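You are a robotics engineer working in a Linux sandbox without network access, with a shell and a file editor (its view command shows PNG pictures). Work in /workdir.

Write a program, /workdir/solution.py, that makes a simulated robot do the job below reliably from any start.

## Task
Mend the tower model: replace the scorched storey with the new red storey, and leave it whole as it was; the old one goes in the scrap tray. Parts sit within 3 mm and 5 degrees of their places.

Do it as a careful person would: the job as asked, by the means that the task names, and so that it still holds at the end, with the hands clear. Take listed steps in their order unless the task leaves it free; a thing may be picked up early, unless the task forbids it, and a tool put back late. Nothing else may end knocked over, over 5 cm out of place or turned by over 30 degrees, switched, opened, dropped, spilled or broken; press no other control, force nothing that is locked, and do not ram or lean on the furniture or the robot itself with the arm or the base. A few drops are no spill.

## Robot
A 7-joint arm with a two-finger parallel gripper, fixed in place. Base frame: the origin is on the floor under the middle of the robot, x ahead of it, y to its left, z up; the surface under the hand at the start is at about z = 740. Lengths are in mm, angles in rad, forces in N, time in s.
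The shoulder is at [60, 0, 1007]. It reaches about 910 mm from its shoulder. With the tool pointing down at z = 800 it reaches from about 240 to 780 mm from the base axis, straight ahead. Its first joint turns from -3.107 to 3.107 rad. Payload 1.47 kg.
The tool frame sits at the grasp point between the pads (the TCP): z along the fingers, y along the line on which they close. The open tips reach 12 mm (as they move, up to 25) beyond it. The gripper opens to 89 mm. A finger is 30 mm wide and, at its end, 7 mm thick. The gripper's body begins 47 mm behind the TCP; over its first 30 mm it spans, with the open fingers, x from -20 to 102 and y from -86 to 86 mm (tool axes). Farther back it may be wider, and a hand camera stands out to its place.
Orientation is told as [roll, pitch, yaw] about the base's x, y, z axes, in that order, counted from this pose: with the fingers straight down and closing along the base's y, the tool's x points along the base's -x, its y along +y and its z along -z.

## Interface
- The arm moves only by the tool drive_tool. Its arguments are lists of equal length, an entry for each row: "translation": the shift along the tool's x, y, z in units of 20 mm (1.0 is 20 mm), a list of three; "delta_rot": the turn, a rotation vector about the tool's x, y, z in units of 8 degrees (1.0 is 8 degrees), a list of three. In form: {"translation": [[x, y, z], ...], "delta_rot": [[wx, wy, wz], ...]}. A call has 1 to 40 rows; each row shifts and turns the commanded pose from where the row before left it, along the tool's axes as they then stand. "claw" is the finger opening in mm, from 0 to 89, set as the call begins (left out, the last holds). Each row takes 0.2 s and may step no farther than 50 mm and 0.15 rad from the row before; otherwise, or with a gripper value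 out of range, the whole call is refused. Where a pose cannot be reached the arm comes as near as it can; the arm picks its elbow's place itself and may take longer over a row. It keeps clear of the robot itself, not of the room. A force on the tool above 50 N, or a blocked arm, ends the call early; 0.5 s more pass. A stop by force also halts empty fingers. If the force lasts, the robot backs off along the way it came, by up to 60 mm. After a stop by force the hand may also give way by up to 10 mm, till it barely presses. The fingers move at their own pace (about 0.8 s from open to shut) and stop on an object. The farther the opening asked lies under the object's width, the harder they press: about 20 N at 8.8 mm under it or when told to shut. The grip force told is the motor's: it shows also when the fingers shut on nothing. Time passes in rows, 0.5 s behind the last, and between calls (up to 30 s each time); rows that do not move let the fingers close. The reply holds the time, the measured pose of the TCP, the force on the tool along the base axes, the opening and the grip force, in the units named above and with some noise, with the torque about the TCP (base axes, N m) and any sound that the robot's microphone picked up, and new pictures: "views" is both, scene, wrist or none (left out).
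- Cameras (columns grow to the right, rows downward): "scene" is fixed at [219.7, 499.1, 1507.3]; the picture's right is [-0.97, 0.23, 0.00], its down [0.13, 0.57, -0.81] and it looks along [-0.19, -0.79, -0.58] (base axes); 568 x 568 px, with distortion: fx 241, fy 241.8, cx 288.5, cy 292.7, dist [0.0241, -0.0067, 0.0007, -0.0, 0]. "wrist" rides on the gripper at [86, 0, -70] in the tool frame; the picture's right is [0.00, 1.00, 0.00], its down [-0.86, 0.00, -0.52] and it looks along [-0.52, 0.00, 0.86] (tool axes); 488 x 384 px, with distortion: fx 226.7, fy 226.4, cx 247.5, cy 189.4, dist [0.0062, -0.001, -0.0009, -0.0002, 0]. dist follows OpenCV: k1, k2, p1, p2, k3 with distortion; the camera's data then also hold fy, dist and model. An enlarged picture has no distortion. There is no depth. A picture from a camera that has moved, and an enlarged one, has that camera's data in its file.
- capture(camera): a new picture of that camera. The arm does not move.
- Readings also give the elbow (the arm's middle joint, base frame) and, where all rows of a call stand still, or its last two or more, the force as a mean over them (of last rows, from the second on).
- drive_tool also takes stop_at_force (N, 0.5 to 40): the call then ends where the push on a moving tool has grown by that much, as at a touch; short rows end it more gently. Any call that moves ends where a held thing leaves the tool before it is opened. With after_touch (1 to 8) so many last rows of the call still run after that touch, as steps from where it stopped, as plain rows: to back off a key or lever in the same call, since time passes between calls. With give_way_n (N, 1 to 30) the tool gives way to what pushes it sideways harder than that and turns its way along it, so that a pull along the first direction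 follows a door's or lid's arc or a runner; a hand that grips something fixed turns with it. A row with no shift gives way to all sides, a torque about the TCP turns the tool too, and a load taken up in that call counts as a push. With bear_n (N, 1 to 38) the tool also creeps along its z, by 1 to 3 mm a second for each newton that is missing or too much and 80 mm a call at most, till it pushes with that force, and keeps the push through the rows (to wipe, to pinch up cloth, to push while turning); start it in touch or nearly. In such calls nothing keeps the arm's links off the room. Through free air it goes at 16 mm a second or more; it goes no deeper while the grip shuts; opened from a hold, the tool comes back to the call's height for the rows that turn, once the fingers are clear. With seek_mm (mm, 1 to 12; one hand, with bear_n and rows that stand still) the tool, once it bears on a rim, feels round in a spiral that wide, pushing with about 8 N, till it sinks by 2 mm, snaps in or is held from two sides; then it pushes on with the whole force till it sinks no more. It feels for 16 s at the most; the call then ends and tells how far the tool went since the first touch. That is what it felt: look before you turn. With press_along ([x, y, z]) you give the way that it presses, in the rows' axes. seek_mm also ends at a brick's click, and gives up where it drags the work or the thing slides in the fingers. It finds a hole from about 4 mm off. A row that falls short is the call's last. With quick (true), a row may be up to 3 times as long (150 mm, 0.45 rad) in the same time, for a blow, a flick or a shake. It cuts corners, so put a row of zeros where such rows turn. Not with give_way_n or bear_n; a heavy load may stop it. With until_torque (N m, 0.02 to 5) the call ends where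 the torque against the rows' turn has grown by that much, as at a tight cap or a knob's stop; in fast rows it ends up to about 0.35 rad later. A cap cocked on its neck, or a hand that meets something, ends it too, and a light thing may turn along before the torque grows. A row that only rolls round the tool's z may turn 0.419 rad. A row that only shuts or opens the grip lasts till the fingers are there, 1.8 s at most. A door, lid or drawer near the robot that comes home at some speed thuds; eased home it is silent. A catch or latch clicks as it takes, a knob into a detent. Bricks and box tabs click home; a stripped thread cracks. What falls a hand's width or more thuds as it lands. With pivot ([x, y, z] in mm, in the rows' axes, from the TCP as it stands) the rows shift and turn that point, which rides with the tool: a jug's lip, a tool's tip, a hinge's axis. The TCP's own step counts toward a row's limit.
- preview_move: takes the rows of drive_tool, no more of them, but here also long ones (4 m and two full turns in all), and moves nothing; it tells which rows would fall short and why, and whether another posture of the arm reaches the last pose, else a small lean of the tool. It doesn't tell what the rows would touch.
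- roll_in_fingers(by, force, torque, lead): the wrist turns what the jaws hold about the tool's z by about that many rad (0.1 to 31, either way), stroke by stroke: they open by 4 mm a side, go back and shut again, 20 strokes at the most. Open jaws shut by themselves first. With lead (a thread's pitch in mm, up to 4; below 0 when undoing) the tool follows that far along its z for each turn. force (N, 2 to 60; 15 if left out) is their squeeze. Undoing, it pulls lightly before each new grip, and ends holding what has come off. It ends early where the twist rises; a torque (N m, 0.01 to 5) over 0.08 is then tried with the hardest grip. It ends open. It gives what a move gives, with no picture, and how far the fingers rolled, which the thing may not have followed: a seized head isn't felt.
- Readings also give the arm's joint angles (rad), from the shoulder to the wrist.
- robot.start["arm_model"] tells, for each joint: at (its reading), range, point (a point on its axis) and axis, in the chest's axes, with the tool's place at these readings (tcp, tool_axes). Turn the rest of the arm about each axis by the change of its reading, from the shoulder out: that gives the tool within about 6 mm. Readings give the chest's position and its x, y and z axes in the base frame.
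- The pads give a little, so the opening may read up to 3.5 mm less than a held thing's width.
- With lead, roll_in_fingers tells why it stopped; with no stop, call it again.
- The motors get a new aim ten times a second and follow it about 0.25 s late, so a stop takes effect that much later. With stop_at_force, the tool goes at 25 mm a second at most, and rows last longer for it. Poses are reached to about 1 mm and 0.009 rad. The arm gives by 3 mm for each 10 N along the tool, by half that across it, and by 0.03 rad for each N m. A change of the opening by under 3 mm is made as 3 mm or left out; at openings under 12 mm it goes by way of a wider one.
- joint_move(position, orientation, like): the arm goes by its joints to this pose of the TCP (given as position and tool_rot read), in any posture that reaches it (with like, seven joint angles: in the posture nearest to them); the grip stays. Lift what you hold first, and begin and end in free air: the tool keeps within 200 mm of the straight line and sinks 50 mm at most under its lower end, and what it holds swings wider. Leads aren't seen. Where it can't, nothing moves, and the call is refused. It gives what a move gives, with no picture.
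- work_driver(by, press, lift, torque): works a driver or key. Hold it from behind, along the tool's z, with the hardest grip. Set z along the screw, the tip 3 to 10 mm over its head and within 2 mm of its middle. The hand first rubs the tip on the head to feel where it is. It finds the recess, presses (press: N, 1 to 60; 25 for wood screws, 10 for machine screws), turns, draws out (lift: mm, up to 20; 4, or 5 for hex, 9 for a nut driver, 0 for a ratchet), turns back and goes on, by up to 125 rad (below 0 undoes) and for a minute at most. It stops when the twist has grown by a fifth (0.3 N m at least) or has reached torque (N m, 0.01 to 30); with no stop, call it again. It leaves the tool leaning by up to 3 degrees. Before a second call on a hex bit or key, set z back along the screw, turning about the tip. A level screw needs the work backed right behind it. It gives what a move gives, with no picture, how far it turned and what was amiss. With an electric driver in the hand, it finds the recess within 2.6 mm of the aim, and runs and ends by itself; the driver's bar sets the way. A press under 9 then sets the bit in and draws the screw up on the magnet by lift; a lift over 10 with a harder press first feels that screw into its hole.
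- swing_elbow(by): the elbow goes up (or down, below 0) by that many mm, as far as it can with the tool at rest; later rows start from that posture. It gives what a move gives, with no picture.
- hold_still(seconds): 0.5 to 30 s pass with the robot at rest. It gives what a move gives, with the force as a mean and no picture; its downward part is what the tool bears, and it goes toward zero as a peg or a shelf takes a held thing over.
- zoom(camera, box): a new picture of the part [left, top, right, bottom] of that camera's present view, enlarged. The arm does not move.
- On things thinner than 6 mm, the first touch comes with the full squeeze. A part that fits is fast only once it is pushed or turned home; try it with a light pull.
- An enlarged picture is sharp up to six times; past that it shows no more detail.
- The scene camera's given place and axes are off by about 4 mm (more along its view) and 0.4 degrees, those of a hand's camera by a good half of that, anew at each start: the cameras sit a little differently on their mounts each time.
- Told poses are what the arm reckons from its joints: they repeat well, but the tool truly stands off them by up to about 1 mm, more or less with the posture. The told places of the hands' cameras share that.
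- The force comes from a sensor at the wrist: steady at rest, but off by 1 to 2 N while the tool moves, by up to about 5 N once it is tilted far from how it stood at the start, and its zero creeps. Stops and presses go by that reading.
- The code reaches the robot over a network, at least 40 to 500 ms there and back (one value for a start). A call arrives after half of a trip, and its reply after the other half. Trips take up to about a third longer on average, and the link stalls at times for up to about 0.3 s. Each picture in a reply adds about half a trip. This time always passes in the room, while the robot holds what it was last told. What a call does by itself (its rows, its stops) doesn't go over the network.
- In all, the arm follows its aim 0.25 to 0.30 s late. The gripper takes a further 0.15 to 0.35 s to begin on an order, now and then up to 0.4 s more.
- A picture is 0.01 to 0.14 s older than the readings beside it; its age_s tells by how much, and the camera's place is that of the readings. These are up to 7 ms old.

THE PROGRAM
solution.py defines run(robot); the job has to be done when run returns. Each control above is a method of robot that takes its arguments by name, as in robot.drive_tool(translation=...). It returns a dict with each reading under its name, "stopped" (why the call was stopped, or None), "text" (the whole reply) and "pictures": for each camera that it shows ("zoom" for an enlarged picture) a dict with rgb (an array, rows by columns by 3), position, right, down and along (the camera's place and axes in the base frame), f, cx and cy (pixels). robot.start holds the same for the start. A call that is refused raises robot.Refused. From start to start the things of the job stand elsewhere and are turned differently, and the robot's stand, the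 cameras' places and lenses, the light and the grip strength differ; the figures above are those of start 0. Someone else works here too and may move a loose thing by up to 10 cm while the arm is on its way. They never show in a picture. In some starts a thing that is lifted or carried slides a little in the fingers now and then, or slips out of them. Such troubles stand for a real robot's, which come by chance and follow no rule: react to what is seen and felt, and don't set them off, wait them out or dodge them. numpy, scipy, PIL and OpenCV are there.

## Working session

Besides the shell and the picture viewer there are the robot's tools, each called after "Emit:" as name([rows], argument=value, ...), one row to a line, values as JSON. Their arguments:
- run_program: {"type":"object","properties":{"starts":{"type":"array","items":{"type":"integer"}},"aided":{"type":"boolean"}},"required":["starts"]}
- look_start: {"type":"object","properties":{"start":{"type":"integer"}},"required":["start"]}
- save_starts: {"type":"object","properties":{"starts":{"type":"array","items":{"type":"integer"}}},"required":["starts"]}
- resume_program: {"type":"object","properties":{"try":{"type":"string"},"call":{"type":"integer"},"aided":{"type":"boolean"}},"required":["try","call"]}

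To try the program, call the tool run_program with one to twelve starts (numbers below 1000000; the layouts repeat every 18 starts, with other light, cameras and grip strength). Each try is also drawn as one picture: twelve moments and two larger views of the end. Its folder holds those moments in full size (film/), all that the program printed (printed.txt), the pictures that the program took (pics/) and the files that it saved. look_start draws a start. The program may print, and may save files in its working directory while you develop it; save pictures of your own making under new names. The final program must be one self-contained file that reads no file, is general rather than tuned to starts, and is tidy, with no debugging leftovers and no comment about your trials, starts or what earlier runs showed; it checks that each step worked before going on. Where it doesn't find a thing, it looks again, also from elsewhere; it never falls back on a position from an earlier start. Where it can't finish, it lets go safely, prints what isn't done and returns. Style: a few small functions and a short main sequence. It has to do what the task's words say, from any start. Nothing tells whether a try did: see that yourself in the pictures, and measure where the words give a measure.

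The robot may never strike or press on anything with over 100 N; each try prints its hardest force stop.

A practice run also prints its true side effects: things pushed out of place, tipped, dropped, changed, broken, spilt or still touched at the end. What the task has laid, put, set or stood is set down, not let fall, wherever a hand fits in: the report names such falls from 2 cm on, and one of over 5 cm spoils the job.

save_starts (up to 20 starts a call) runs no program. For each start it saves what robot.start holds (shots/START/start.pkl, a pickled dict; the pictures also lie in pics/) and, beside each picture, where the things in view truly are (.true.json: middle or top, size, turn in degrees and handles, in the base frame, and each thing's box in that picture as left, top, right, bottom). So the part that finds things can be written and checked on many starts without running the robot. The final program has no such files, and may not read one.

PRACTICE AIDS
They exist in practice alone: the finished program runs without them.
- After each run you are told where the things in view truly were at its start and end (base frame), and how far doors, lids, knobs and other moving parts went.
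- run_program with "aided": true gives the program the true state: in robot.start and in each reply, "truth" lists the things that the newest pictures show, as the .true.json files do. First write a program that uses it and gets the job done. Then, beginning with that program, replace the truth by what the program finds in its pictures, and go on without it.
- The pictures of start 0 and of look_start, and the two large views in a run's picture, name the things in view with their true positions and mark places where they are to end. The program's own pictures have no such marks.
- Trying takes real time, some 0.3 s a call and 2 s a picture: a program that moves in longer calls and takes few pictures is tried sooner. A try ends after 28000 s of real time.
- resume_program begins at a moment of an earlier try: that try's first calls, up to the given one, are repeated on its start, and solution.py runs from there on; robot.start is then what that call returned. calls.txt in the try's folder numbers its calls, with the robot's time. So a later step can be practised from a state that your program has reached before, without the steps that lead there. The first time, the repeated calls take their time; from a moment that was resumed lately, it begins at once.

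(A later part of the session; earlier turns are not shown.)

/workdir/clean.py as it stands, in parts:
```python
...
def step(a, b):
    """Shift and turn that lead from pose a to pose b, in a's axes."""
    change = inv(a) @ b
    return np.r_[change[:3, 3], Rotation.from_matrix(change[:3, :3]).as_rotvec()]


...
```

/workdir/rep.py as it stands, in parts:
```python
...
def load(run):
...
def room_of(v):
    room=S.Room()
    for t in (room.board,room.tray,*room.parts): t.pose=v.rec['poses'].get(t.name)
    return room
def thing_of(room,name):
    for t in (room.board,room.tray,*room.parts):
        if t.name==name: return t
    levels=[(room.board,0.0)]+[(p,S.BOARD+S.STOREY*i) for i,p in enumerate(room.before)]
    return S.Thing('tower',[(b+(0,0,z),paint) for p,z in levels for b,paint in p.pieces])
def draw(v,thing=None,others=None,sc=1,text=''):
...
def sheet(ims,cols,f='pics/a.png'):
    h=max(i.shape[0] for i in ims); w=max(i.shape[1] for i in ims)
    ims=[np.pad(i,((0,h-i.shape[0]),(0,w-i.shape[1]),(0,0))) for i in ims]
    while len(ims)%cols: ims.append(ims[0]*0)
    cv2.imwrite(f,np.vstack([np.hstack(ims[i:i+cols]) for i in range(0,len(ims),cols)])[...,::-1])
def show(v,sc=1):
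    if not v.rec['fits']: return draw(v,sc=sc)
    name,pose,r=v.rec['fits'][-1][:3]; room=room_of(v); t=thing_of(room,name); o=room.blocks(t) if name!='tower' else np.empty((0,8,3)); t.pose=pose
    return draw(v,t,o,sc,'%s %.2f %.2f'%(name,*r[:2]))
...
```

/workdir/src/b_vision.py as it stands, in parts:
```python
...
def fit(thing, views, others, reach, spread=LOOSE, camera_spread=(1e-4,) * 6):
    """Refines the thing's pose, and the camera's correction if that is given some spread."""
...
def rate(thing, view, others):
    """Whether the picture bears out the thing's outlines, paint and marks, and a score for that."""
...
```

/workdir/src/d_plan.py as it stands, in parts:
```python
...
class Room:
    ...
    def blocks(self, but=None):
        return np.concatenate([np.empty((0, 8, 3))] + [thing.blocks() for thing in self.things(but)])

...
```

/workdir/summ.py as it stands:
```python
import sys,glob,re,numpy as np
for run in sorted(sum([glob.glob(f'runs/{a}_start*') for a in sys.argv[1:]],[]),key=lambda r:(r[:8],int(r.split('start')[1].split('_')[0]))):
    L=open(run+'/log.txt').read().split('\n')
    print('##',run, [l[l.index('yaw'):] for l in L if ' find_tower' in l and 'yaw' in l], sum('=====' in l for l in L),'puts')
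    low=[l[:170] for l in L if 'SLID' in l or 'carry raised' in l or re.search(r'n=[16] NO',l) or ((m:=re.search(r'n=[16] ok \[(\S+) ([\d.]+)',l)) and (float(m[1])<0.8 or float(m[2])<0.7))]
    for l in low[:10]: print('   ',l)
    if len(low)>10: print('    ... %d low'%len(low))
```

```bash
cd /workdir && python summ.py 013 && grep -n "" runs/013_start8/log.txt | awk -F'#' '{split($2,a," "); if (a[1]>=150 && a[1]<=240) print}' | cut -c1-220 | grep -v "preview" | head -50; grep -c preview runs/013_start8/log.txt; grep preview runs/013_start8/log.txt | cut -c1-200 | head -12
```

```text
## runs/013_start0 ['yaw -135.0 tilt 0.1 ERR [-0.1 -1.5 -1.3] -0.0 truetilt 0 corr [1.1963 -1.7796 0.7241 -0.0056 0.0010 0.0032] (1.3s)'] 12 puts
     223.7 #185 best_fit roof n=1 NO [0.31 0.70] [368.5 -542.5 735.3] yaw -135.7 tilt 9.3 ERR [-3.0 -4.1 -5.0] -0.7 truetilt 0 (0.0s)
     223.7 #185 carry raised Mishap('the roof is not where it was seen')
     397.9 #335 best_fit roof n=1 NO [0.05 0.10 -0.33] [371.8 -538.4 740.0] yaw -136.4 tilt 2.1 ERR [60.5 -74.5 -0.0] -3.4 truetilt 0 (0.0s)
     397.9 #335 carry raised Mishap('the roof is not where it should be')
## runs/013_start5 ['yaw -135.0 tilt 0.1 ERR [-0.9 0.9 -0.9] -0.0 truetilt 0 corr [0.6044 -2.0480 -3.4448 -0.0036 -0.0016 0.0010] (1.3s)'] 12 puts
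      40.2 #28 best_fit roof n=1 ok [0.79 0.98 0.33] [532.8 -390.4 941.9] yaw -135.6 tilt 1.7 ERR [-1.0 1.0 -0.1] -0.6 truetilt 0 (0.0s)
     229.5 #165 SLID scorched storey [3.3 0.3 0.4 -0.0 0.5 -0.3]
     460.0 #339 best_fit roof n=6 NO [0.67 0.87 0.33] [540.4 -393.9 966.3] yaw -134.0 tilt 0.3 ERR [3.4 -2.0 3.3] 1.0 truetilt 0 (0.1s)
     460.0 #339 carry raised Mishap('the roof is not seen in the fingers')
## runs/013_start6 ['yaw -135.0 tilt 0.0 ERR [0.6 2.0 0.5] -0.0 truetilt 0 corr [0.2713 0.8427 -6.8111 -0.0036 0.0023 0.0015] (1.3s)'] 11 puts
      51.4 #36 best_fit scrap tray n=1 NO [0.60 0.86] [376.9 -630.2 740.0] yaw 45.4 tilt 0.0 ERR [1.9 -1.2 -0.0] -179.6 truetilt 0 (0.0s)
      51.4 #36 carry raised Mishap('the scrap tray is not where it was seen')
      63.7 #44 best_fit scrap tray n=6 NO [0.24 0.00] [417.9 -434.7 740.0] yaw 136.0 tilt 0.0 ERR [42.9 194.3 -0.0] -89.0 truetilt 0 (0.2s)
## runs/013_start8 ['yaw -135.0 tilt 0.1 ERR [1.3 -1.6 -1.0] -0.0 truetilt 0 corr [-1.2919 0.0750 2.4186 -0.0014 0.0002 0.0005] (3.8s)'] 12 puts
       0.0 #2 best_fit tower n=6 NO [0.98 0.74 -0.30 -0.12 0.00 0.00 0.04 0.13 0.62 0.65] [498.9 -356.4 740.0] yaw -135.0 tilt 0.1 (0.6s)
       3.2 #6 best_fit tower n=6 NO [0.97 0.81 -0.23 -0.09 0.00 0.00 0.38 0.45 0.65 0.86] [499.6 -355.1 740.0] yaw -135.0 tilt 0.0 (0.5s)
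      11.9 #16 best_fit tower n=6 NO [0.69 0.56 0.00 0.00 0.04 0.17 0.20 0.33 0.47 0.67] [495.3 -359.3 740.0] yaw -128.0 tilt 0.0 (0.6s)
     111.2 #104 SLID blue storey [-0.5 0.2 5.1 0.3 1.2 0.3]
     183.1 #228 carry raised Mishap('there is no clear way for the scorched storey')
     384.0 #395 SLID white storey [-0.2 -0.0 2.9 -0.2 0.4 -0.1]
## runs/013_start11 ['yaw -135.0 tilt 0.1 ERR [0.7 -1.0 -0.7] -0.0 truetilt 0 corr [-0.7802 0.4189 0.2016 0.0011 0.0007 0.0002] (1.5s)'] 11 puts
      51.8 #37 best_fit scrap tray n=1 NO [0.53 0.91] [384.6 -631.7 740.0] yaw 50.7 tilt 0.0 ERR [9.6 -2.7 -0.0] -174.3 truetilt 0 (0.0s)
      51.8 #37 carry raised Mishap('the scrap tray is not where it was seen')
      64.1 #45 best_fit scrap tray n=6 NO [0.17 0.00] [418.1 -435.6 740.0] yaw -43.7 tilt 0.0 ERR [43.1 193.4 -0.0] 91.3 truetilt 0 (0.2s)
      64.1 #46 best_fit scrap tray n=6 NO [0.20 0.34] [200.2 -173.5 740.0] yaw -5.9 tilt 0.0 ERR [-174.8 455.5 0.0] 129.1 truetilt 0 (0.2s)
      92.5 #68 SLID white storey [0.2 0.5 6.3 0.0 0.3 0.2]
     153.9 #117 best_fit red storey n=1 ok [0.78 0.89 0.67 0.70] [619.4 -164.9 741.8] yaw 73.4 tilt 1.3 ERR [-0.7 -1.5 1.8] -0.6 truetilt 0 (0.0s)
     214.7 #163 carry raised Mishap('the scorched storey slipped out of the fingers')
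     271.2 #202 carry raised Mishap('the red storey slipped out of the fingers')
     468.3 #353 best_fit roof n=1 NO [0.01 0.09 0.00] [412.8 -431.0 738.6] yaw -132.1 tilt 2.1 ERR [-6.0 74.2 -1.5] 2.9 truetilt 0 (0.0s)
     468.3 #353 carry raised Mishap('the roof is not where it should be')
    ... 14 low
## runs/013_start15 ['yaw -135.0 tilt 0.1 ERR [1.1 -0.8 -0.5] -0.0 truetilt 0 corr [-0.2270 -2.1765 -3.7652 0.0003 0.0031 0.0045] (1.5s)'] 12 puts
     149.2 #115 SLID yellow storey [-1.2 -0.6 3.0 -0.1 1.0 0.1]
     314.0 #248 carry raised Mishap('the yellow storey slipped out of the fingers')
     342.2 #271 SLID yellow storey [-0.1 -0.6 3.2 -0.1 0.3 0.1]
     402.4 #321 carry raised Mishap('the white storey slipped out of the fingers')
     422.4 #334 best_fit white storey n=1 NO [0.40 0.39 -0.16 -0.01] [506.5 -430.3 807.3] yaw -127.2 tilt 85.8 ERR [83.9 -75.4 49.3] 4.8 truetilt 0 (0.0s)
     422.4 #334 carry raised Mishap('the white storey is not where it should be')
154: 158.8 #150 route ['[405 -72 816]'] (0.0s)
155: 161.3 #151    drive 9 {} [403.0, -72.4, 815.3] [0.002, -0.002, 2.36] F [0.1, 0.1, -1.0] op 54.0 j7 -0.267  
156: 161.3 #153 best_fit cream storey n=6 ok [0.85 1.00 0.21 0.73] [403.3 -72.0 788.7] yaw -134.5 tilt 0.3 ERR [0.8 -1.5 -0.3] 0.5 truetilt 0 (0.1s)
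157: 163.7 #154    drive 7 {'stop_at_force': 7} [405.3, -72.2, 785.8] [0.007, 0.002, 2.351] F [-0.1, 0.3, -0.7] op 54.0 j7 -0.278  
158: 163.7 #155 best_fit cream storey n=6 ok [0.92 0.99 0.60 0.76] [405.2 -71.9 758.5] yaw -135.2 tilt 0.5 ERR [1.7 -1.2 -0.6] -0.2 truetilt 0 (0.1s)
159: 165.0 #156    drive 2 {'stop_at_force': 7} [405.5, -72.8, 777.5] [0.007, 0.002, 2.351] F [-0.3, 0.1, -0.6] op 54.0 j7 -0.288  
160: 167.4 #157    drive 15 {'stop_at_force': 5} [405.6, -72.4, 767.4] [0.007, 0.002, 2.351] F [-0.1, 0.3, 0.2] op 54.0 j7 -0.298 stopped in row 9: the force on the tool changed by as much as was asked; the commanded pos
161: 167.4 #157 release cream storey [-135.4 -269.7 1.7] yaw -0.2 tilt 0.4
162: 168.8 #158    drive 1 {'claw': 72.0} [405.6, -72.4, 767.4] [0.007, 0.002, 2.351] F [-0.2, 0.1, 0.3] op 72.5 j7 -0.298  
163: 170.4 #159    drive 5 {} [405.3, -72.9, 827.2] [0.005, 0.002, 2.351] F [-0.2, -0.2, -0.1] op 72.5 j7 -0.236  
164: 170.4 #160 best_fit cream storey n=1 ok [0.99 0.97 0.35 0.79] [405.5 -72.0 739.9] yaw -135.2 tilt 0.1 ERR [1.0 -1.5 -0.1] -0.2 truetilt 0 (0.0s)
165: 170.4 #160 put =========== cream storey [-135.6 -269.7 1.5] yaw -0.2 tilt 0.1 off [-0.6 0.3 1.5 0.0 -0.0 -0.2] (0.3s)
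166: 170.4 #160 carry  (1.0s)
167: 170.4 #161 choose scorched storey 24 goals -> ('[0.0 0.0 27.5]', 54.0, '[-0.00 -0.00 -0.10]', '[0.00 0.00 -2.73]', '[329.2 55.2 4.8] yaw -179.9 tilt 0.2') (0.4s)
168: 170.4 #162 route ['[500 -358 874]'] (0.0s)
169: 173.7 #163    drive 9 {'claw': 76.0} [500.4, -357.9, 872.8] [0.0, -0.005, 2.355] F [-0.2, -0.1, -0.1] op 76.5 j7 -0.476  
170: 173.7 #164 GONE? blue storey
171: 173.7 #165 best_fit blue storey n=1 ok [1.00 0.92 0.22 0.72] [286.5 -295.1 739.2] yaw -134.7 tilt 0.4 ERR [0.1 -1.5 -0.8] 0.3 truetilt 0 (0.0s)
172: 173.7 #166 best_fit scorched storey n=1 ok [1.00 0.92 0.72 0.75] [499.7 -358.3 786.7] yaw -134.9 tilt 0.2 ERR [1.6 -1.3 -0.3] 0.1 truetilt 0 (0.0s)
173: 175.4 #167    drive 3 {'stop_at_force': 7} [499.4, -358.4, 858.9] [0.0, -0.002, 2.353] F [-0.1, 0.2, 0.5] op 76.5 j7 -0.487  
174: 175.4 #168 best_fit scorched storey n=1 ok [1.00 0.92 0.66 0.75] [499.4 -358.3 786.7] yaw -134.9 tilt 0.1 ERR [1.4 -1.3 -0.3] 0.1 truetilt 0 (0.0s)
175: 178.0 #169    drive 9 {'stop_at_force': 7} [499.9, -358.4, 814.3] [0.0, -0.002, 2.353] F [-0.2, -0.1, 0.1] op 76.5 j7 -0.511  
176: 178.0 #170 best_fit scorched storey n=1 ok [1.00 0.96 0.68 0.75] [499.7 -357.9 787.0] yaw -134.9 tilt 0.1 ERR [1.6 -1.0 -0.0] 0.1 truetilt 0 (0.0s)
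177: 180.1 #171    drive 1 {'claw': 0.0} [500.0, -358.3, 814.7] [0.0, -0.002, 2.353] F [-0.1, 0.2, 0.3] op 54.0 j7 -0.511  
178: 183.1 #172    drive 11 {'stop_at_force': 10} [499.9, -358.2, 863.9] [0.0, -0.002, 2.353] F [0.0, -0.1, -0.6] op 54.0 j7 -0.482  
235: 183.1 #228 route None (1.6s)
236: 183.1 #228 put raised Mishap('there is no clear way for the scorched storey')
237: 183.1 #228 carry raised Mishap('there is no clear way for the scorched storey')
238: 191.5 #229    drive 4 {'stop_at_force': 10} [499.5, -357.6, 878.3] [0.0, -0.002, 2.353] F [-0.1, -0.2, -0.7] op 54.0 j7 -0.473  
245: 191.5 #236 route ['[280 -298 877]', '[236 -476 817]'] (0.1s)
246: 194.5 #237    drive 7 {} [279.8, -298.4, 876.5] [-0.005, 0.004, 2.37] F [-0.6, 0.1, -0.4] op 54.0 j7 -0.876  
247: 197.1 #238    drive 6 {} [236.2, -476.4, 817.1] [0.004, -0.009, 2.356] F [0.2, 0.0, -0.5] op 54.0 j7 -0.089  
248: 202.0 #239    drive 28 {'stop_at_force': 5} [236.3, -476.6, 769.6] [0.002, -0.004, 2.358] F [-0.4, -0.3, 0.2] op 54.0 j7 -0.035 stopped in row 21: the force on the tool changed by as much as was asked; the commanded
249: 202.0 #239 release scorched storey [270.2 -103.8 3.0] yaw 0.4 tilt 0.3
250: 203.2 #240    drive 1 {'claw': 72.0} [235.3, -476.5, 769.7] [0.002, -0.004, 2.358] F [-0.1, -0.3, 0.4] op 72.0 j7 -0.037  
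62
 183.1 #173    preview  end (1 is at the shoulder); short by 38.0 mm and 0.349 rad; another posture of the arm reaches the last pose)
 183.1 #174    preview  end (1 is at the shoulder); short by 37.0 mm and 0.349 rad; another posture of the arm reaches the last pose)
 183.1 #175    preview  end (1 is at the shoulder); short by 38.0 mm and 0.349 rad; another posture of the arm reaches the last pose)
 183.1 #176    preview  end (1 is at the shoulder); short by 39.0 mm and 0.367 rad; another posture of the arm reaches the last pose)
 183.1 #177    preview  end (1 is at the shoulder); short by 42.0 mm and 0.384 rad; another posture of the arm reaches the last pose)
 183.1 #178    preview  end (1 is at the shoulder); short by 46.0 mm and 0.436 rad; another posture of the arm reaches the last pose)
 183.1 #179    preview s end (1 is at the shoulder); short by 16.0 mm and 0.07 rad; another posture of the arm reaches the last pose)
 183.1 #180    preview s end (1 is at the shoulder); short by 15.0 mm and 0.07 rad; another posture of the arm reaches the last pose)
 183.1 #181    preview s end (1 is at the shoulder); short by 15.0 mm and 0.07 rad; another posture of the arm reaches the last pose)
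 183.1 #182    preview s end (1 is at the shoulder); short by 14.0 mm and 0.07 rad; another posture of the arm reaches the last pose)
 183.1 #183    preview s end (1 is at the shoulder); short by 16.0 mm and 0.07 rad; another posture of the arm reaches the last pose)
 183.1 #184    preview  end (1 is at the shoulder); short by 13.0 mm and 0.052 rad; another posture of the arm reaches the last pose)
```

```bash
cd /workdir && awk -F'#' '{split($2,a," "); if (a[1]>=353 && a[1]<=440) print}' runs/013_start11/log.txt | cut -c1-230 | grep -v "preview" | head -90
```

```text
 468.3 #353 best_fit roof n=1 NO [0.01 0.09 0.00] [412.8 -431.0 738.6] yaw -132.1 tilt 2.1 ERR [-6.0 74.2 -1.5] 2.9 truetilt 0 (0.0s)
 468.3 #353 carry raised Mishap('the roof is not where it should be')
 472.1 #354    drive 10 {'stop_at_force': 15} [409.8, -433.7, 882.1] [0.002, -0.014, 2.353] F [-1.1, -0.7, 0.3] op 76.5 j7 -0.119  
 472.1 #356 best_fit roof n=24 ok [0.99 0.98 0.71] [418.8 -506.9 739.5] yaw -134.8 tilt 0.3 ERR [-0.2 -1.0 -0.5] 0.2 truetilt 0 (0.3s)
 472.1 #356 best_fit roof n=4 ok [0.99 0.98 0.71] [418.8 -506.9 739.5] yaw -134.8 tilt 0.3 ERR [-0.2 -1.0 -0.5] 0.2 truetilt 0 (0.0s)
 472.1 #356 spot ('roof', True) (0.5s)
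 472.1 #357 choose roof 1 goals -> ('[0.0 0.0 32.0]', 54.0, '[0.00 0.00 0.17]', '[0.00 0.00 -0.19]', '[1.1 0.6 202.6] yaw -1.4 tilt 0.1') (0.1s)
 472.1 #358 route ['[410 -434 994]', '[569 -359 994]'] (0.0s)
 475.6 #359    drive 4 {'claw': 76.0} [409.2, -434.0, 992.9] [0.002, -0.016, 2.353] F [-1.6, -0.6, -0.6] op 76.5 j7 -0.117  
 477.6 #360    drive 6 {'claw': 76.0} [570.0, -359.7, 995.3] [0.002, 0.005, 2.333] F [-1.3, -1.2, 0.0] op 76.5 j7 0.209  
 477.6 #361 best_fit white storey n=1 ok [0.96 1.00 0.62 0.67] [569.1 -359.3 911.2] yaw -136.4 tilt 0.2 ERR [0.1 -1.3 0.2] -0.4 truetilt 0 (0.0s)
 477.6 #362 route ['[419 -507 995]', '[419 -507 832]'] (0.0s)
 480.4 #363    drive 7 {'claw': 76.0} [419.3, -506.3, 994.4] [-0.005, -0.002, 2.361] F [-1.0, -0.2, -0.5] op 76.5 j7 -0.185  
 482.4 #364    drive 5 {'claw': 76.0} [417.4, -507.2, 831.4] [-0.004, -0.007, 2.36] F [-1.2, -0.7, 0.3] op 76.5 j7 -0.197  
 482.4 #365 best_fit roof n=1 ok [1.00 0.99 0.33] [418.8 -507.0 739.5] yaw -134.8 tilt 0.2 ERR [-0.2 -1.0 -0.5] 0.2 truetilt 0 (0.0s)
 484.2 #366    drive 3 {'stop_at_force': 7} [419.1, -507.4, 816.5] [-0.004, -0.007, 2.36] F [-1.0, -0.9, -0.1] op 76.5 j7 -0.195  
 484.2 #367 best_fit roof n=1 ok [1.00 0.99 0.38] [418.9 -506.7 739.7] yaw -134.8 tilt 0.2 ERR [-0.1 -0.7 -0.3] 0.2 truetilt 0 (0.0s)
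 487.8 #368    drive 9 {'stop_at_force': 7} [420.0, -507.7, 776.9] [0.0, -0.004, 2.356] F [-1.3, -1.4, 1.0] op 76.5 j7 -0.194 stopped in row 9: the force on the tool changed by as much as was asked; the commanded pose now lies on 
 487.8 #368 carry raised Mishap('the hand touched something on its way')
 490.6 #369    drive 10 {'stop_at_force': 15} [419.7, -507.6, 826.4] [-0.002, -0.004, 2.356] F [-0.5, -1.1, -0.1] op 76.5 j7 -0.194  
 490.6 #370 choose roof 1 goals -> ('[0.0 0.0 32.0]', 54.0, '[0.00 0.00 0.17]', '[0.00 0.00 -0.20]', '[1.2 0.6 202.9] yaw -1.4 tilt 0.1') (0.1s)
 490.6 #371 route ['[420 -508 994]', '[569 -359 994]'] (0.0s)
 493.0 #372    drive 5 {'claw': 76.0} [419.6, -507.6, 993.3] [-0.003, -0.008, 2.356] F [-0.6, -1.0, -0.5] op 76.5 j7 -0.19  
 495.2 #373    drive 7 {'claw': 76.0} [568.6, -359.5, 994.4] [-0.004, 0.002, 2.33] F [-1.7, -0.8, -0.7] op 76.5 j7 0.192  
 495.2 #374 best_fit white storey n=1 ok [0.96 1.00 0.66 0.67] [568.9 -359.3 911.2] yaw -136.4 tilt 0.2 ERR [-0.1 -1.2 0.2] -0.4 truetilt 0 (0.0s)
 495.2 #375 route ['[419 -507 994]', '[419 -507 832]'] (0.0s)
 498.1 #376    drive 7 {'claw': 76.0} [420.4, -507.3, 995.9] [-0.002, -0.002, 2.367] F [-0.9, -1.0, -0.2] op 76.5 j7 -0.204  
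 500.0 #377    drive 5 {'claw': 76.0} [417.9, -507.0, 831.1] [0.0, -0.005, 2.356] F [-1.3, -0.8, -0.3] op 76.5 j7 -0.199  
 500.0 #378 best_fit roof n=1 ok [1.00 1.00 0.54] [418.8 -506.5 739.7] yaw -134.8 tilt 0.1 ERR [-0.2 -0.5 -0.3] 0.2 truetilt 0 (0.0s)
 501.8 #379    drive 3 {'stop_at_force': 7} [419.0, -507.0, 817.5] [0.0, -0.005, 2.358] F [-1.1, -0.9, 0.1] op 76.5 j7 -0.197  
 501.8 #380 best_fit roof n=1 ok [1.00 0.99 0.40] [418.9 -506.6 739.7] yaw -134.8 tilt 0.3 ERR [-0.0 -0.7 -0.3] 0.2 truetilt 0 (0.0s)
 505.6 #381    drive 10 {'stop_at_force': 7} [419.7, -507.5, 776.1] [0.009, 0.0, 2.354] F [-1.1, -1.2, 0.9] op 76.5 j7 -0.192 stopped in row 10: the force on the tool changed by as much as was asked; the commanded pose now lies on
 505.6 #381 carry raised Mishap('the hand touched something on its way')
 508.4 #382    drive 10 {'stop_at_force': 15} [418.9, -507.6, 826.0] [0.004, -0.005, 2.354] F [-1.1, -1.4, 0.0] op 76.5 j7 -0.195  
 508.4 #383 route ['[387 -262 1063]'] (0.0s)
 511.4 #384    drive 10 {'claw': 89.0} [385.7, -262.1, 1062.5] [-0.007, 0.548, 2.459] F [-0.5, -1.0, -0.4] op 89.0 j7 -0.063  
 511.4 #385 choose roof 1 goals -> ('[0.0 0.0 32.0]', 54.0, '[0.00 0.00 0.17]', '[0.00 0.00 -0.19]', '[1.3 0.5 202.9] yaw -1.4 tilt 0.1') (0.1s)
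 511.4 #386 route ['[569 -359 994]'] (0.0s)
 514.4 #387    drive 7 {'claw': 76.0} [569.6, -359.0, 994.9] [0.005, 0.0, 2.335] F [-1.0, -1.0, -0.4] op 76.2 j7 0.236  
 514.4 #388 best_fit white storey n=1 ok [0.96 1.00 0.63 0.64] [569.1 -359.3 910.9] yaw -136.4 tilt 0.2 ERR [0.1 -1.2 -0.1] -0.4 truetilt 0 (0.0s)
 514.4 #389 route ['[419 -507 995]', '[419 -507 832]'] (0.0s)
 517.3 #390    drive 7 {'claw': 76.0} [419.8, -507.3, 995.6] [0.0, 0.002, 2.362] F [-1.0, -1.1, 0.0] op 76.2 j7 -0.159  
 519.1 #391    drive 5 {'claw': 76.0} [419.4, -506.3, 831.2] [0.0, -0.007, 2.36] F [-1.4, -1.1, 0.3] op 76.2 j7 -0.138  
 519.1 #392 best_fit roof n=1 ok [1.00 0.99 0.43] [418.5 -506.5 739.5] yaw -134.8 tilt 0.2 ERR [-0.4 -0.5 -0.5] 0.2 truetilt 0 (0.0s)
 520.9 #393    drive 3 {'stop_at_force': 7} [418.6, -505.6, 816.3] [0.0, -0.007, 2.36] F [-1.2, -1.0, -0.1] op 76.2 j7 -0.138  
 521.9 #394    drive 1 {'stop_at_force': 7} [418.4, -506.8, 816.4] [0.0, -0.007, 2.36] F [-1.1, -1.2, 0.0] op 76.2 j7 -0.14  
 521.9 #395 best_fit roof n=1 ok [1.00 0.99 0.33] [418.8 -506.6 739.8] yaw -134.8 tilt 0.3 ERR [-0.1 -0.7 -0.2] 0.2 truetilt 0 (0.0s)
 524.9 #396    drive 9 {'stop_at_force': 7} [419.6, -507.1, 776.1] [0.008, -0.002, 2.359] F [-1.5, 0.3, 6.4] op 76.5 j7 -0.129  
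 525.9 #397    drive 1 {'stop_at_force': 7} [419.2, -508.2, 775.3] [0.016, 0.002, 2.354] F [-3.0, 1.0, 10.4] op 77.1 j7 -0.122  
 526.9 #398    drive 1 {'stop_at_force': 7} [419.4, -508.4, 775.1] [0.014, -0.005, 2.354] F [-3.8, 1.0, 14.0] op 77.4 j7 -0.122  
 527.9 #399    drive 1 {'stop_at_force': 7} [418.5, -509.3, 775.3] [0.007, -0.007, 2.356] F [-4.6, -0.8, 15.7] op 78.4 j7 -0.131  
 527.9 #400 best_fit roof n=1 ok [1.00 0.98 0.33] [418.9 -506.7 740.0] yaw -134.9 tilt 0.3 ERR [-0.0 -0.7 -0.0] 0.1 truetilt 0 (0.0s)
 530.1 #401    drive 1 {'stop_at_force': 7} [419.8, -508.6, 774.9] [0.01, 0.002, 2.352] F [-2.7, -2.8, 17.5] op 78.7 j7 -0.124  
 531.1 #402    drive 1 {'stop_at_force': 7} [420.3, -508.2, 774.8] [0.011, 0.005, 2.355] F [-2.5, -2.8, 20.2] op 79.4 j7 -0.126  
 532.1 #403    drive 1 {'stop_at_force': 7} [419.5, -508.7, 774.6] [0.009, -0.003, 2.356] F [-2.5, -5.8, 21.5] op 79.7 j7 -0.131  
 533.1 #404    drive 1 {'stop_at_force': 7} [419.2, -508.9, 774.0] [0.01, -0.001, 2.354] F [-2.9, -7.2, 23.0] op 80.3 j7 -0.127  
 535.3 #405    drive 1 {'claw': 0.0} [420.4, -499.2, 763.0] [-0.021, -0.012, 2.361] F [-1.1, 1.8, 13.9] op 54.1 j7 -0.147  
 538.3 #406    drive 11 {'stop_at_force': 10} [417.2, -497.1, 803.1] [-0.035, -0.028, 2.361] F [-1.4, -0.9, -0.8] op 54.1 j7 -0.162  
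 538.3 #407 route ['[417 -497 1024]', '[569 -359 1024]'] (0.0s)
 540.8 #408    drive 7 {} [417.1, -497.7, 1022.2] [-0.035, -0.031, 2.362] F [-1.1, -0.6, -0.6] op 54.1 j7 -0.152  
 542.8 #409    drive 6 {} [569.5, -361.0, 1024.3] [-0.002, -0.004, 2.329] F [-1.3, -1.5, -0.7] op 54.1 j7 0.236  
 542.8 #410 best_fit roof n=6 NO [0.50 0.70] [578.0 -379.2 1001.2] yaw -136.8 tilt 32.2 ERR [-0.9 -10.4 0.8] -0.8 truetilt 1 (0.1s)
 542.8 #410 put raised Mishap('the roof is not seen in the fingers')
 542.8 #410 carry raised Mishap('the roof is not seen in the fingers')
 544.8 #411    drive 4 {'stop_at_force': 10} [570.0, -359.9, 1039.6] [-0.003, -0.002, 2.33] F [-1.0, -0.9, -0.4] op 54.1 j7 0.236  
 544.8 #412 route ['[656 -202 1040]', '[656 -202 813]'] (0.0s)
 547.3 #413    drive 6 {} [655.5, -202.9, 1039.6] [-0.002, -0.002, 2.329] F [-0.8, -1.4, -0.8] op 54.1 j7 0.532  
 549.6 #414    drive 7 {} [655.7, -200.8, 812.1] [-0.003, -0.002, 2.33] F [-1.0, -0.9, -0.5] op 54.1 j7 0.567  
 554.7 #415    drive 28 {'stop_at_force': 5} [655.9, -201.8, 768.3] [-0.002, -0.004, 2.33] F [-1.0, -0.8, 0.7] op 54.1 j7 0.585 stopped in row 22: the force on the tool changed by as much as was asked; the commanded pose now lies 
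 554.7 #415 release roof [-164.5 -45.3 6.1] yaw -1.6 tilt 1.2
 556.1 #416    drive 1 {'claw': 72.1} [655.8, -201.8, 768.2] [-0.002, -0.004, 2.33] F [-1.1, -0.9, 0.2] op 72.3 j7 0.585  
 557.9 #417    drive 5 {} [656.5, -201.7, 828.4] [-0.002, -0.004, 2.33] F [-1.0, -1.1, 0.2] op 72.3 j7 0.571  
 557.9 #418 route ['[387 -262 1063]'] (0.0s)
 561.2 #419    drive 11 {'claw': 89.0} [386.8, -261.2, 1062.4] [0.0, 0.542, 2.468] F [-0.6, -1.3, -0.5] op 89.0 j7 0.014  
 561.2 #420 route ['[387 -262 1063]'] (0.0s)
 562.4 #421    drive 1 {'claw': 89.0} [386.7, -262.1, 1064.1] [0.003, 0.555, 2.468] F [-0.3, -0.8, -0.1] op 89.0 j7 0.014  
 562.4 #423 best_fit roof n=24 NO [0.42 0.74 0.00] [301.1 -193.7 927.4] yaw 135.5 tilt 14.6 ERR [-350.5 5.0 186.7] -87.5 truetilt 0 (0.4s)
 562.4 #423 best_fit roof n=4 NO [0.38 0.79 0.14] [310.1 -198.8 963.1] yaw 130.3 tilt 163.3 ERR [-351.7 5.8 180.0] -92.7 truetilt 0 (0.1s)
 562.4 #424 best_fit roof n=24 ok [1.00 0.99 0.75] [656.3 -201.9 739.4] yaw -136.5 tilt 0.5 ERR [0.3 -0.1 -0.6] 0.5 truetilt 0 (0.4s)
 562.4 #424 best_fit roof n=4 ok [1.00 0.99 0.75] [656.2 -201.9 739.5] yaw -136.6 tilt 0.5 ERR [0.3 -0.1 -0.5] 0.4 truetilt 0 (0.1s)
 562.4 #424 spot ('roof', True) (1.2s)
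 562.4 #425 choose roof 1 goals -> ('[0.0 0.0 32.0]', 54.0, '[0.01 0.00 -0.49]', '[0.00 0.00 -0.20]', '[1.2 0.6 202.6] yaw -1.4 tilt 0.1') (0.1s)
 562.4 #426 route ['[569 -359 994]'] (0.0s)
 567.8 #427    drive 7 {'claw': 76.0} [569.0, -360.0, 993.9] [0.004, 0.002, 2.326] F [-1.2, -0.6, 0.0] op 76.2 j7 0.204  
 567.8 #428 best_fit white storey n=1 ok [0.96 1.00 0.61 0.62] [569.2 -359.2 911.0] yaw -136.4 tilt 0.2 ERR [0.1 -1.2 0.0] -0.4 truetilt 0 (0.0s)
 567.8 #429 route ['[656 -203 994]', '[656 -203 831]'] (0.0s)
 571.3 #430    drive 6 {'claw': 76.0} [655.9, -202.7, 994.7] [-0.007, -0.009, 2.334] F [-1.2, -1.1, 0.1] op 76.2 j7 0.494  
 573.9 #431    drive 5 {'claw': 76.0} [657.2, -203.0, 832.2] [-0.003, -0.005, 2.325] F [-1.1, -1.1, -0.1] op 76.2 j7 0.518  
 573.9 #432 best_fit roof n=1 ok [0.99 0.99 0.43] [656.3 -202.8 739.4] yaw -136.6 tilt 0.2 ERR [0.3 -0.9 -0.6] 0.4 truetilt 0 (0.0s)
 575.9 #433    drive 4 {'stop_at_force': 7} [656.6, -202.6, 817.1] [-0.003, -0.005, 2.325] F [-0.9, -0.9, 0.3] op 76.2 j7 0.52  
```

```bash
cd /workdir && grep "scrap tray" runs/013_start11/log.txt | cut -c1-200; python - <<'E'
import json,glob
f=sorted(glob.glob('shots/11/pics/*.true.json'))
for x in f:
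    for t in json.load(open(x)) if isinstance(json.load(open(x)),list) else json.load(open(x)).get('things',[]):
        if 'tray' in t['name'] or 'roof' in t['name']: print(x,t)
E
grep -h "scrap tray n=.* ok" runs/01[23]_start*/log.txt | cut -c1-170
```

```text
  27.1 #17 best_fit scrap tray n=6 ok [0.84 0.83] [376.4 -629.3 740.0] yaw 45.1 tilt 0.0 ERR [1.4 -0.3 -0.0] -179.9 truetilt 0 (0.3s)
  27.1 #17 best_fit scrap tray n=2 ok [0.84 0.83] [376.4 -629.3 740.0] yaw 45.1 tilt 0.0 ERR [1.4 -0.3 -0.0] -179.9 truetilt 0 (0.1s)
  27.1 #17 spot ('scrap tray', True) (0.4s)
  51.8 #36 GONE? scrap tray
  51.8 #37 best_fit scrap tray n=1 NO [0.53 0.91] [384.6 -631.7 740.0] yaw 50.7 tilt 0.0 ERR [9.6 -2.7 -0.0] -174.3 truetilt 0 (0.0s)
  51.8 #37 put raised Mishap('the scrap tray is not where it was seen')
  51.8 #37 carry raised Mishap('the scrap tray is not where it was seen')
  64.1 #45 best_fit scrap tray n=6 NO [0.17 0.00] [418.1 -435.6 740.0] yaw -43.7 tilt 0.0 ERR [43.1 193.4 -0.0] 91.3 truetilt 0 (0.2s)
  64.1 #45 best_fit scrap tray n=2 NO [0.17 0.00] [418.1 -435.6 740.0] yaw -43.7 tilt 0.0 ERR [43.1 193.4 -0.0] 91.3 truetilt 0 (0.0s)
  64.1 #46 best_fit scrap tray n=6 NO [0.20 0.34] [200.2 -173.5 740.0] yaw -5.9 tilt 0.0 ERR [-174.8 455.5 0.0] 129.1 truetilt 0 (0.2s)
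  64.1 #46 best_fit scrap tray n=2 NO [0.22 0.34] [193.2 -170.2 740.0] yaw -2.1 tilt 0.0 ERR [-181.8 458.8 0.0] 132.9 truetilt 0 (0.1s)
  64.1 #46 spot ('scrap tray', False) (0.5s)
  68.5 #50 best_fit scrap tray n=6 ok [0.94 0.97] [374.0 -631.2 740.0] yaw -134.9 tilt 0.0 ERR [-1.0 -2.2 -0.0] 0.1 truetilt 0 (0.2s)
  68.5 #50 best_fit scrap tray n=2 ok [0.94 0.97] [374.0 -631.2 740.0] yaw -134.9 tilt 0.0 ERR [-1.0 -2.2 -0.0] 0.1 truetilt 0 (0.1s)
  68.5 #50 spot ('scrap tray', True) (0.3s)
shots/11/pics/000_scene.true.json {'name': 'model roof', 'centre': [569.0, -357.0, 964.0], 'size': [54.0, 88.0, 44.0], 'yaw': -135.0, 'tilt': 0, 'foot_top_z': [942.0, 986.0], 'box': [254, 312, 278, 329]}
shots/11/pics/000_scene.true.json {'name': 'scrap tray', 'top': [375.0, -629.0, 744.0], 'size': [132.0, 122.0], 'yaw': -135.0}
shots/11/pics/000_wrist.true.json {'name': 'model roof', 'centre': [569.0, -357.0, 964.0], 'size': [54.0, 88.0, 44.0], 'yaw': -135.0, 'tilt': 0, 'foot_top_z': [942.0, 986.0], 'box': [206, 281, 257, 323]}
shots/11/pics/000_wrist.true.json {'name': 'scrap tray', 'top': [375.0, -629.0, 744.0], 'size': [132.0, 122.0], 'yaw': -135.0}
  27.4 #19 best_fit scrap tray n=6 ok [0.94 0.84] [339.8 -735.1 740.0] yaw 44.7 tilt 0.0 (0.3s)
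  27.4 #19 best_fit scrap tray n=2 ok [0.93 0.84] [339.8 -735.2 740.0] yaw 44.7 tilt 0.1 (0.1s)
  25.8 #19 best_fit scrap tray n=6 ok [0.93 0.83] [270.5 -665.0 740.0] yaw 45.0 tilt 0.0 (0.2s)
  25.8 #19 best_fit scrap tray n=2 ok [0.93 0.83] [270.5 -664.9 740.0] yaw 45.0 tilt 0.0 (0.1s)
  28.4 #20 best_fit scrap tray n=6 ok [0.86 0.84] [304.7 -630.3 740.0] yaw -134.9 tilt 0.0 ERR [0.7 -1.3 -0.0] 0.1 truetilt 0 (0.2s)
  28.4 #20 best_fit scrap tray n=2 ok [0.90 0.84] [304.7 -630.4 740.0] yaw -135.0 tilt 0.0 ERR [0.7 -1.4 -0.0] -0.0 truetilt 0 (0.1s)
  29.4 #19 best_fit scrap tray n=6 ok [0.83 0.87] [376.1 -630.2 740.0] yaw -134.8 tilt 0.0 ERR [1.1 -1.2 -0.0] 0.2 truetilt 0 (0.2s)
  29.4 #19 best_fit scrap tray n=2 ok [0.82 0.85] [376.3 -630.3 740.0] yaw -134.9 tilt 0.0 ERR [1.3 -1.3 -0.0] 0.1 truetilt 0 (0.1s)
  28.3 #19 best_fit scrap tray n=6 ok [0.85 0.83] [341.2 -734.8 740.0] yaw 45.1 tilt 0.0 (0.2s)
  28.3 #19 best_fit scrap tray n=2 ok [0.87 0.83] [341.2 -734.7 740.0] yaw 45.1 tilt 0.0 (0.1s)
  31.5 #24 best_fit scrap tray n=6 ok [0.87 0.83] [341.2 -734.6 740.0] yaw -135.1 tilt 0.0 (0.2s)
  31.5 #24 best_fit scrap tray n=2 ok [0.85 0.83] [341.2 -734.6 740.0] yaw -134.9 tilt 0.1 (0.1s)
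  35.2 #29 best_fit scrap tray n=6 ok [0.85 0.93] [342.1 -734.5 740.0] yaw -134.7 tilt 0.0 ERR [3.1 0.5 -0.0] 0.3 truetilt 0 (0.2s)
  35.2 #29 best_fit scrap tray n=2 ok [0.87 0.93] [342.4 -734.1 740.0] yaw -135.0 tilt 0.0 ERR [3.4 0.9 -0.0] 0.0 truetilt 0 (0.1s)
  47.8 #42 best_fit scrap tray n=6 ok [0.95 0.93] [339.0 -734.1 740.0] yaw -135.1 tilt 0.0 ERR [-0.0 0.9 -0.0] -0.1 truetilt 0 (0.2s)
  47.8 #42 best_fit scrap tray n=2 ok [0.95 0.93] [339.0 -734.1 740.0] yaw -135.1 tilt 0.1 ERR [-0.0 0.9 -0.0] -0.1 truetilt 0 (0.1s)
  51.5 #47 best_fit scrap tray n=6 ok [0.86 0.88] [341.8 -734.4 740.0] yaw 44.8 tilt 0.0 ERR [2.8 0.6 0.0] 179.8 truetilt 0 (0.3s)
  51.5 #47 best_fit scrap tray n=2 ok [0.87 0.88] [341.8 -734.4 740.0] yaw 44.8 tilt 0.0 ERR [2.7 0.6 0.0] 179.8 truetilt 0 (0.1s)
  56.9 #53 best_fit scrap tray n=6 ok [0.97 0.89] [337.8 -735.5 740.0] yaw 45.1 tilt 0.0 ERR [-1.2 -0.5 -0.0] -179.9 truetilt 0 (0.2s)
  56.9 #53 best_fit scrap tray n=2 ok [0.97 0.89] [337.8 -735.6 740.0] yaw 45.1 tilt 0.0 ERR [-1.2 -0.5 -0.0] -179.9 truetilt 0 (0.1s)
  60.5 #58 best_fit scrap tray n=6 ok [0.97 0.87] [340.7 -736.9 740.0] yaw 45.0 tilt 0.0 ERR [1.7 -1.9 -0.0] 180.0 truetilt 0 (0.2s)
  60.5 #58 best_fit scrap tray n=2 ok [0.97 0.87] [340.7 -737.0 740.0] yaw 45.0 tilt 0.1 ERR [1.7 -2.0 -0.0] 180.0 truetilt 0 (0.1s)
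  71.0 #65 best_fit scrap tray n=6 ok [0.91 0.89] [341.6 -735.2 740.0] yaw 45.4 tilt 0.0 ERR [2.6 -0.2 0.0] -179.6 truetilt 0 (0.2s)
  71.0 #65 best_fit scrap tray n=2 ok [0.87 0.88] [341.5 -735.4 740.0] yaw 45.1 tilt 0.0 ERR [2.5 -0.4 0.0] -179.9 truetilt 0 (0.1s)
  38.3 #33 best_fit scrap tray n=6 ok [0.86 0.82] [307.2 -630.5 740.0] yaw 45.3 tilt 0.0 ERR [3.2 -1.5 -0.0] -179.7 truetilt 0 (0.2s)
  38.3 #33 best_fit scrap tray n=2 ok [0.86 0.81] [307.2 -630.5 740.0] yaw 45.3 tilt 0.0 ERR [3.2 -1.5 -0.0] -179.7 truetilt 0 (0.1s)
  40.5 #38 best_fit scrap tray n=6 ok [0.82 0.81] [307.2 -630.3 740.0] yaw -134.7 tilt 0.0 ERR [3.2 -1.3 -0.0] 0.3 truetilt 0 (0.2s)
  40.5 #38 best_fit scrap tray n=2 ok [0.84 0.81] [307.2 -630.3 740.0] yaw -134.7 tilt 0.0 ERR [3.2 -1.3 -0.0] 0.3 truetilt 0 (0.1s)
  43.8 #43 best_fit scrap tray n=6 ok [0.85 0.91] [307.5 -629.7 740.0] yaw -135.0 tilt 0.0 ERR [3.5 -0.7 -0.0] 0.0 truetilt 0 (0.2s)
  43.8 #43 best_fit scrap tray n=2 ok [0.84 0.91] [307.5 -629.7 740.0] yaw -135.0 tilt 0.0 ERR [3.5 -0.7 -0.0] 0.0 truetilt 0 (0.1s)
  55.3 #57 best_fit scrap tray n=6 ok [0.89 0.84] [305.8 -630.9 740.0] yaw -132.9 tilt 0.0 ERR [1.8 -1.9 0.0] 2.1 truetilt 0 (0.2s)
  55.3 #57 best_fit scrap tray n=2 ok [0.88 0.84] [305.8 -631.0 740.0] yaw -132.9 tilt 0.0 ERR [1.8 -2.0 0.0] 2.1 truetilt 0 (0.1s)
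  58.0 #61 best_fit scrap tray n=6 ok [0.89 0.84] [305.8 -630.6 740.0] yaw -137.0 tilt 0.0 ERR [1.8 -1.5 -0.0] -2.0 truetilt 0 (0.2s)
  58.0 #61 best_fit scrap tray n=2 ok [0.84 0.85] [305.2 -631.0 740.0] yaw -136.7 tilt 0.0 ERR [1.2 -2.0 -0.0] -1.7 truetilt 0 (0.1s)
  62.3 #66 best_fit scrap tray n=6 ok [0.97 0.82] [305.1 -629.2 740.0] yaw -134.6 tilt 0.0 ERR [1.1 -0.2 -0.0] 0.4 truetilt 0 (0.3s)
  62.3 #66 best_fit scrap tray n=2 ok [0.97 0.82] [305.0 -629.3 740.0] yaw -134.6 tilt 0.0 ERR [1.0 -0.3 -0.0] 0.4 truetilt 0 (0.1s)
  65.2 #72 best_fit scrap tray n=6 ok [0.95 0.83] [307.1 -629.9 740.0] yaw 45.2 tilt 0.0 ERR [3.1 -0.9 -0.0] -179.8 truetilt 0 (0.3s)
  65.2 #72 best_fit scrap tray n=2 ok [0.95 0.83] [307.1 -630.0 740.0] yaw 45.2 tilt 0.0 ERR [3.1 -1.0 -0.0] -179.8 truetilt 0 (0.1s)
  75.1 #79 best_fit scrap tray n=6 ok [0.84 0.81] [306.3 -630.1 740.0] yaw -134.8 tilt 0.0 ERR [2.3 -1.1 0.0] 0.2 truetilt 0 (0.2s)
  75.1 #79 best_fit scrap tray n=2 ok [0.84 0.81] [306.3 -630.1 740.0] yaw -134.8 tilt 0.0 ERR [2.3 -1.1 0.0] 0.2 truetilt 0 (0.1s)
  25.5 #17 best_fit scrap tray n=6 ok [0.86 0.83] [340.2 -735.6 740.0] yaw 44.9 tilt 0.0 (0.3s)
  25.5 #17 best_fit scrap tray n=2 ok [0.86 0.83] [340.2 -735.6 740.0] yaw 45.0 tilt 0.0 (0.1s)
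  27.1 #17 best_fit scrap tray n=6 ok [0.84 0.83] [376.4 -629.3 740.0] yaw 45.1 tilt 0.0 ERR [1.4 -0.3 -0.0] -179.9 truetilt 0 (0.3s)
  27.1 #17 best_fit scrap tray n=2 ok [0.84 0.83] [376.4 -629.3 740.0] yaw 45.1 tilt 0.0 ERR [1.4 -0.3 -0.0] -179.9 truetilt 0 (0.1s)
  68.5 #50 best_fit scrap tray n=6 ok [0.94 0.97] [374.0 -631.2 740.0] yaw -134.9 tilt 0.0 ERR [-1.0 -2.2 -0.0] 0.1 truetilt 0 (0.2s)
  68.5 #50 best_fit scrap tray n=2 ok [0.94 0.97] [374.0 -631.2 740.0] yaw -134.9 tilt 0.0 ERR [-1.0 -2.2 -0.0] 0.1 truetilt 0 (0.1s)
  26.1 #17 best_fit scrap tray n=6 ok [0.85 0.84] [341.1 -735.4 740.0] yaw 45.3 tilt 0.0 (0.3s)
  26.1 #17 best_fit scrap tray n=2 ok [0.85 0.83] [341.3 -735.5 740.0] yaw 45.2 tilt 0.0 (0.1s)
  27.2 #17 best_fit scrap tray n=6 ok [0.85 0.83] [339.2 -662.5 740.0] yaw 45.0 tilt 0.0 ERR [0.2 2.5 -0.0] -180.0 truetilt 0 (0.3s)
  27.2 #17 best_fit scrap tray n=2 ok [0.83 0.84] [339.2 -662.4 740.0] yaw 45.0 tilt 0.0 ERR [0.2 2.6 -0.0] -180.0 truetilt 0 (0.1s)
  26.7 #17 best_fit scrap tray n=6 ok [0.90 0.83] [375.7 -627.5 740.0] yaw 45.0 tilt 0.0 ERR [0.7 1.5 -0.0] 180.0 truetilt 0 (0.3s)
  26.7 #17 best_fit scrap tray n=2 ok [0.90 0.83] [375.7 -627.5 740.0] yaw 45.0 tilt 0.0 ERR [0.7 1.5 -0.0] -180.0 truetilt 0 (0.1s)
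  67.3 #48 best_fit scrap tray n=6 ok [0.96 0.96] [377.1 -627.2 740.0] yaw 44.8 tilt 0.0 ERR [2.1 1.8 0.0] 179.8 truetilt 0 (0.2s)
  67.3 #48 best_fit scrap tray n=2 ok [0.97 0.96] [377.1 -627.2 740.0] yaw 44.8 tilt 0.0 ERR [2.1 1.8 0.0] 179.8 truetilt 0 (0.1s)
 107.6 #79 best_fit scrap tray n=1 ok [0.86 0.89] [375.0 -630.0 740.0] yaw 44.7 tilt 0.0 ERR [-0.0 -1.0 0.0] 179.7 truetilt 0 (0.0s)
  37.1 #35 best_fit scrap tray n=6 ok [0.87 0.83] [306.5 -630.4 740.0] yaw 45.1 tilt 0.0 ERR [2.5 -1.4 -0.0] -179.9 truetilt 0 (0.2s)
  37.1 #35 best_fit scrap tray n=2 ok [0.87 0.83] [306.5 -630.4 740.0] yaw 45.0 tilt 0.0 ERR [2.5 -1.4 -0.0] -180.0 truetilt 0 (0.1s)
```

```bash
cd /workdir && python rep.py runs/013_start11 365 367 400 410
```

```text
(no output)
```

View /workdir/pics/a.png

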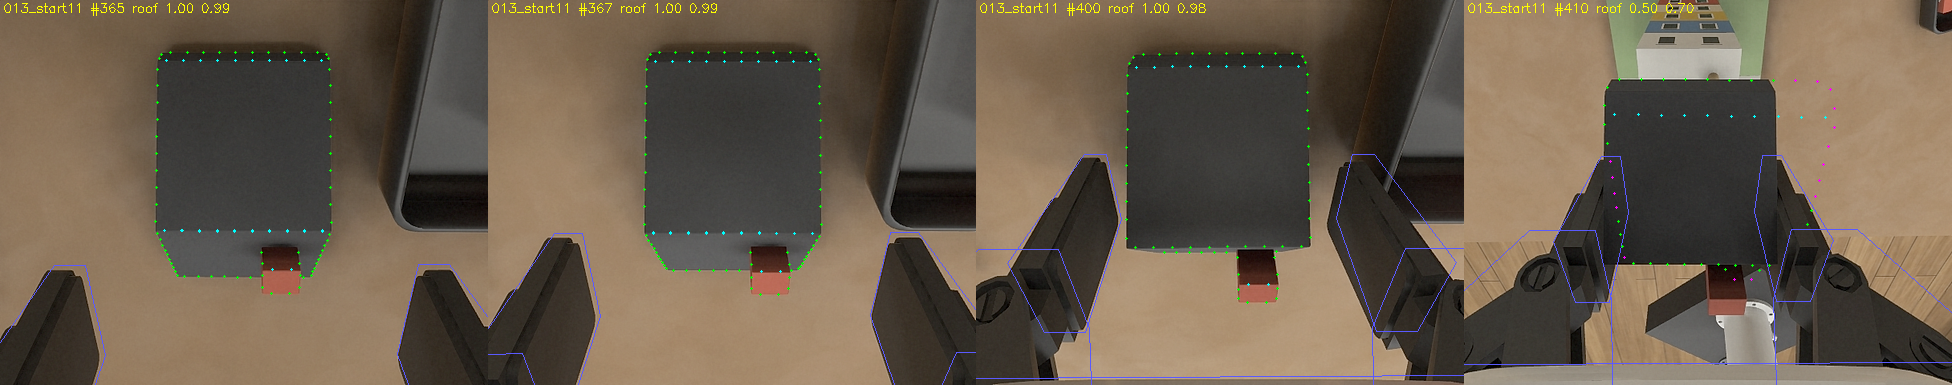

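```bash
cd /workdir && awk -F'#' '{split($2,a," "); if (a[1]>=326 && a[1]<=341) print}' runs/013_start5/log.txt | cut -c1-230; python - <<'E'
import rep, clean as S, numpy as np
V={v.n:v for v in rep.load('runs/013_start5')}
ns=[n for n in V if 328<=n<=340]; print(ns)
v=V[339]; name,pose,q,guesses,reach,spread=v.rec['fits'][-1]
room=rep.room_of(v); t=rep.thing_of(room,name); o=room.blocks(t)
ims=[rep.show(V[ns[-2]]),rep.show(v)]
for g in guesses:
    t.pose=g; S.fit(t,[v],o,reach,spread); print(np.round(S.step(guesses[0],t.pose)*[1,1,1,57,57,57],1),S.rate(t,v,o))
t.pose=guesses[0]; ims.append(rep.draw(v,t,o,text='guess'))
rep.sheet(ims,3)
E
```

```text
 443.2 #326    drive 10 {'stop_at_force': 7} [373.4, -466.1, 770.8] [0.0, -0.007, 2.359] F [0.2, -0.6, -0.5] op 76.4 j7 0.084  
 443.2 #327 best_fit roof n=1 ok [1.00 0.98 0.33] [374.1 -465.3 739.9] yaw -135.1 tilt 0.3 ERR [-1.0 0.8 -0.1] -0.1 truetilt 0 (0.0s)
 444.7 #328    drive 1 {'stop_at_force': 7} [373.6, -464.9, 770.6] [0.007, 0.003, 2.351] F [-0.2, -0.5, -0.5] op 76.4 j7 0.101  
 445.7 #329    drive 1 {'stop_at_force': 7} [373.9, -465.1, 772.1] [0.007, 0.003, 2.351] F [0.2, -0.5, -0.5] op 76.4 j7 0.101  
 448.1 #330    drive 1 {'claw': 0.0} [373.9, -465.1, 772.1] [0.007, 0.004, 2.353] F [0.0, -0.6, -0.4] op 54.0 j7 0.096  
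 451.1 #331    drive 11 {'stop_at_force': 10} [373.5, -464.4, 821.3] [0.007, 0.004, 2.353] F [0.1, -0.6, -1.1] op 54.0 j7 0.052  
 451.1 #332 route ['[374 -464 1024]', '[535 -391 1024]'] (0.0s)
 453.5 #333    drive 6 {} [373.2, -463.8, 1024.2] [0.007, 0.002, 2.353] F [0.4, -0.3, -1.0] op 54.0 j7 -0.061  
 455.7 #334    drive 6 {} [536.3, -390.2, 1024.9] [0.0, 0.003, 2.368] F [0.2, -0.5, -1.1] op 54.0 j7 0.264  
 455.7 #336 best_fit roof n=6 ok [0.92 0.98 0.33] [536.1 -390.7 992.8] yaw -134.8 tilt 0.3 ERR [-0.8 1.3 -0.2] 0.2 truetilt 0 (0.1s)
 458.9 #337    drive 7 {'stop_at_force': 7} [535.7, -390.9, 995.1] [0.0, 0.004, 2.359] F [0.1, -0.3, -1.2] op 54.0 j7 0.278  
 460.0 #338    drive 1 {'stop_at_force': 7} [535.8, -390.8, 995.1] [0.0, 0.004, 2.368] F [0.1, -0.3, -1.3] op 54.0 j7 0.269  
 460.0 #339 best_fit roof n=6 NO [0.67 0.87 0.33] [540.4 -393.9 966.3] yaw -134.0 tilt 0.3 ERR [3.4 -2.0 3.3] 1.0 truetilt 0 (0.1s)
 460.0 #339 put raised Mishap('the roof is not seen in the fingers')
 460.0 #339 carry raised Mishap('the roof is not seen in the fingers')
 462.2 #340    drive 4 {'stop_at_force': 10} [536.3, -390.6, 1010.2] [0.0, 0.004, 2.368] F [-0.2, -0.5, -1.3] op 54.0 j7 0.264  
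 462.2 #341 route ['[618 -242 1010]', '[618 -242 822]'] (0.0s)
[335, 336, 339]
[-1.6  5.3  3.3  0.   0.3  0.8] (np.False_, np.float64(1.2744169228737379))
[-1.6  5.2  3.3 -0.   0.2  0.9] (np.False_, np.float64(1.274618204626791))
[-1.6  5.2  3.3  0.   0.3  0.8] (np.False_, np.float64(1.2747167380048454))
[-1.5  5.2  3.3  0.   0.2  0.9] (np.False_, np.float64(1.2931806070514007))
[-1.6  5.3  3.4  0.1  0.3  0.9] (np.False_, np.float64(1.306845107635223))
[ -0.6   2.6  13.7 -19.1  -0.2   0.5] (np.False_, np.float64(0.8901210592154359))
```

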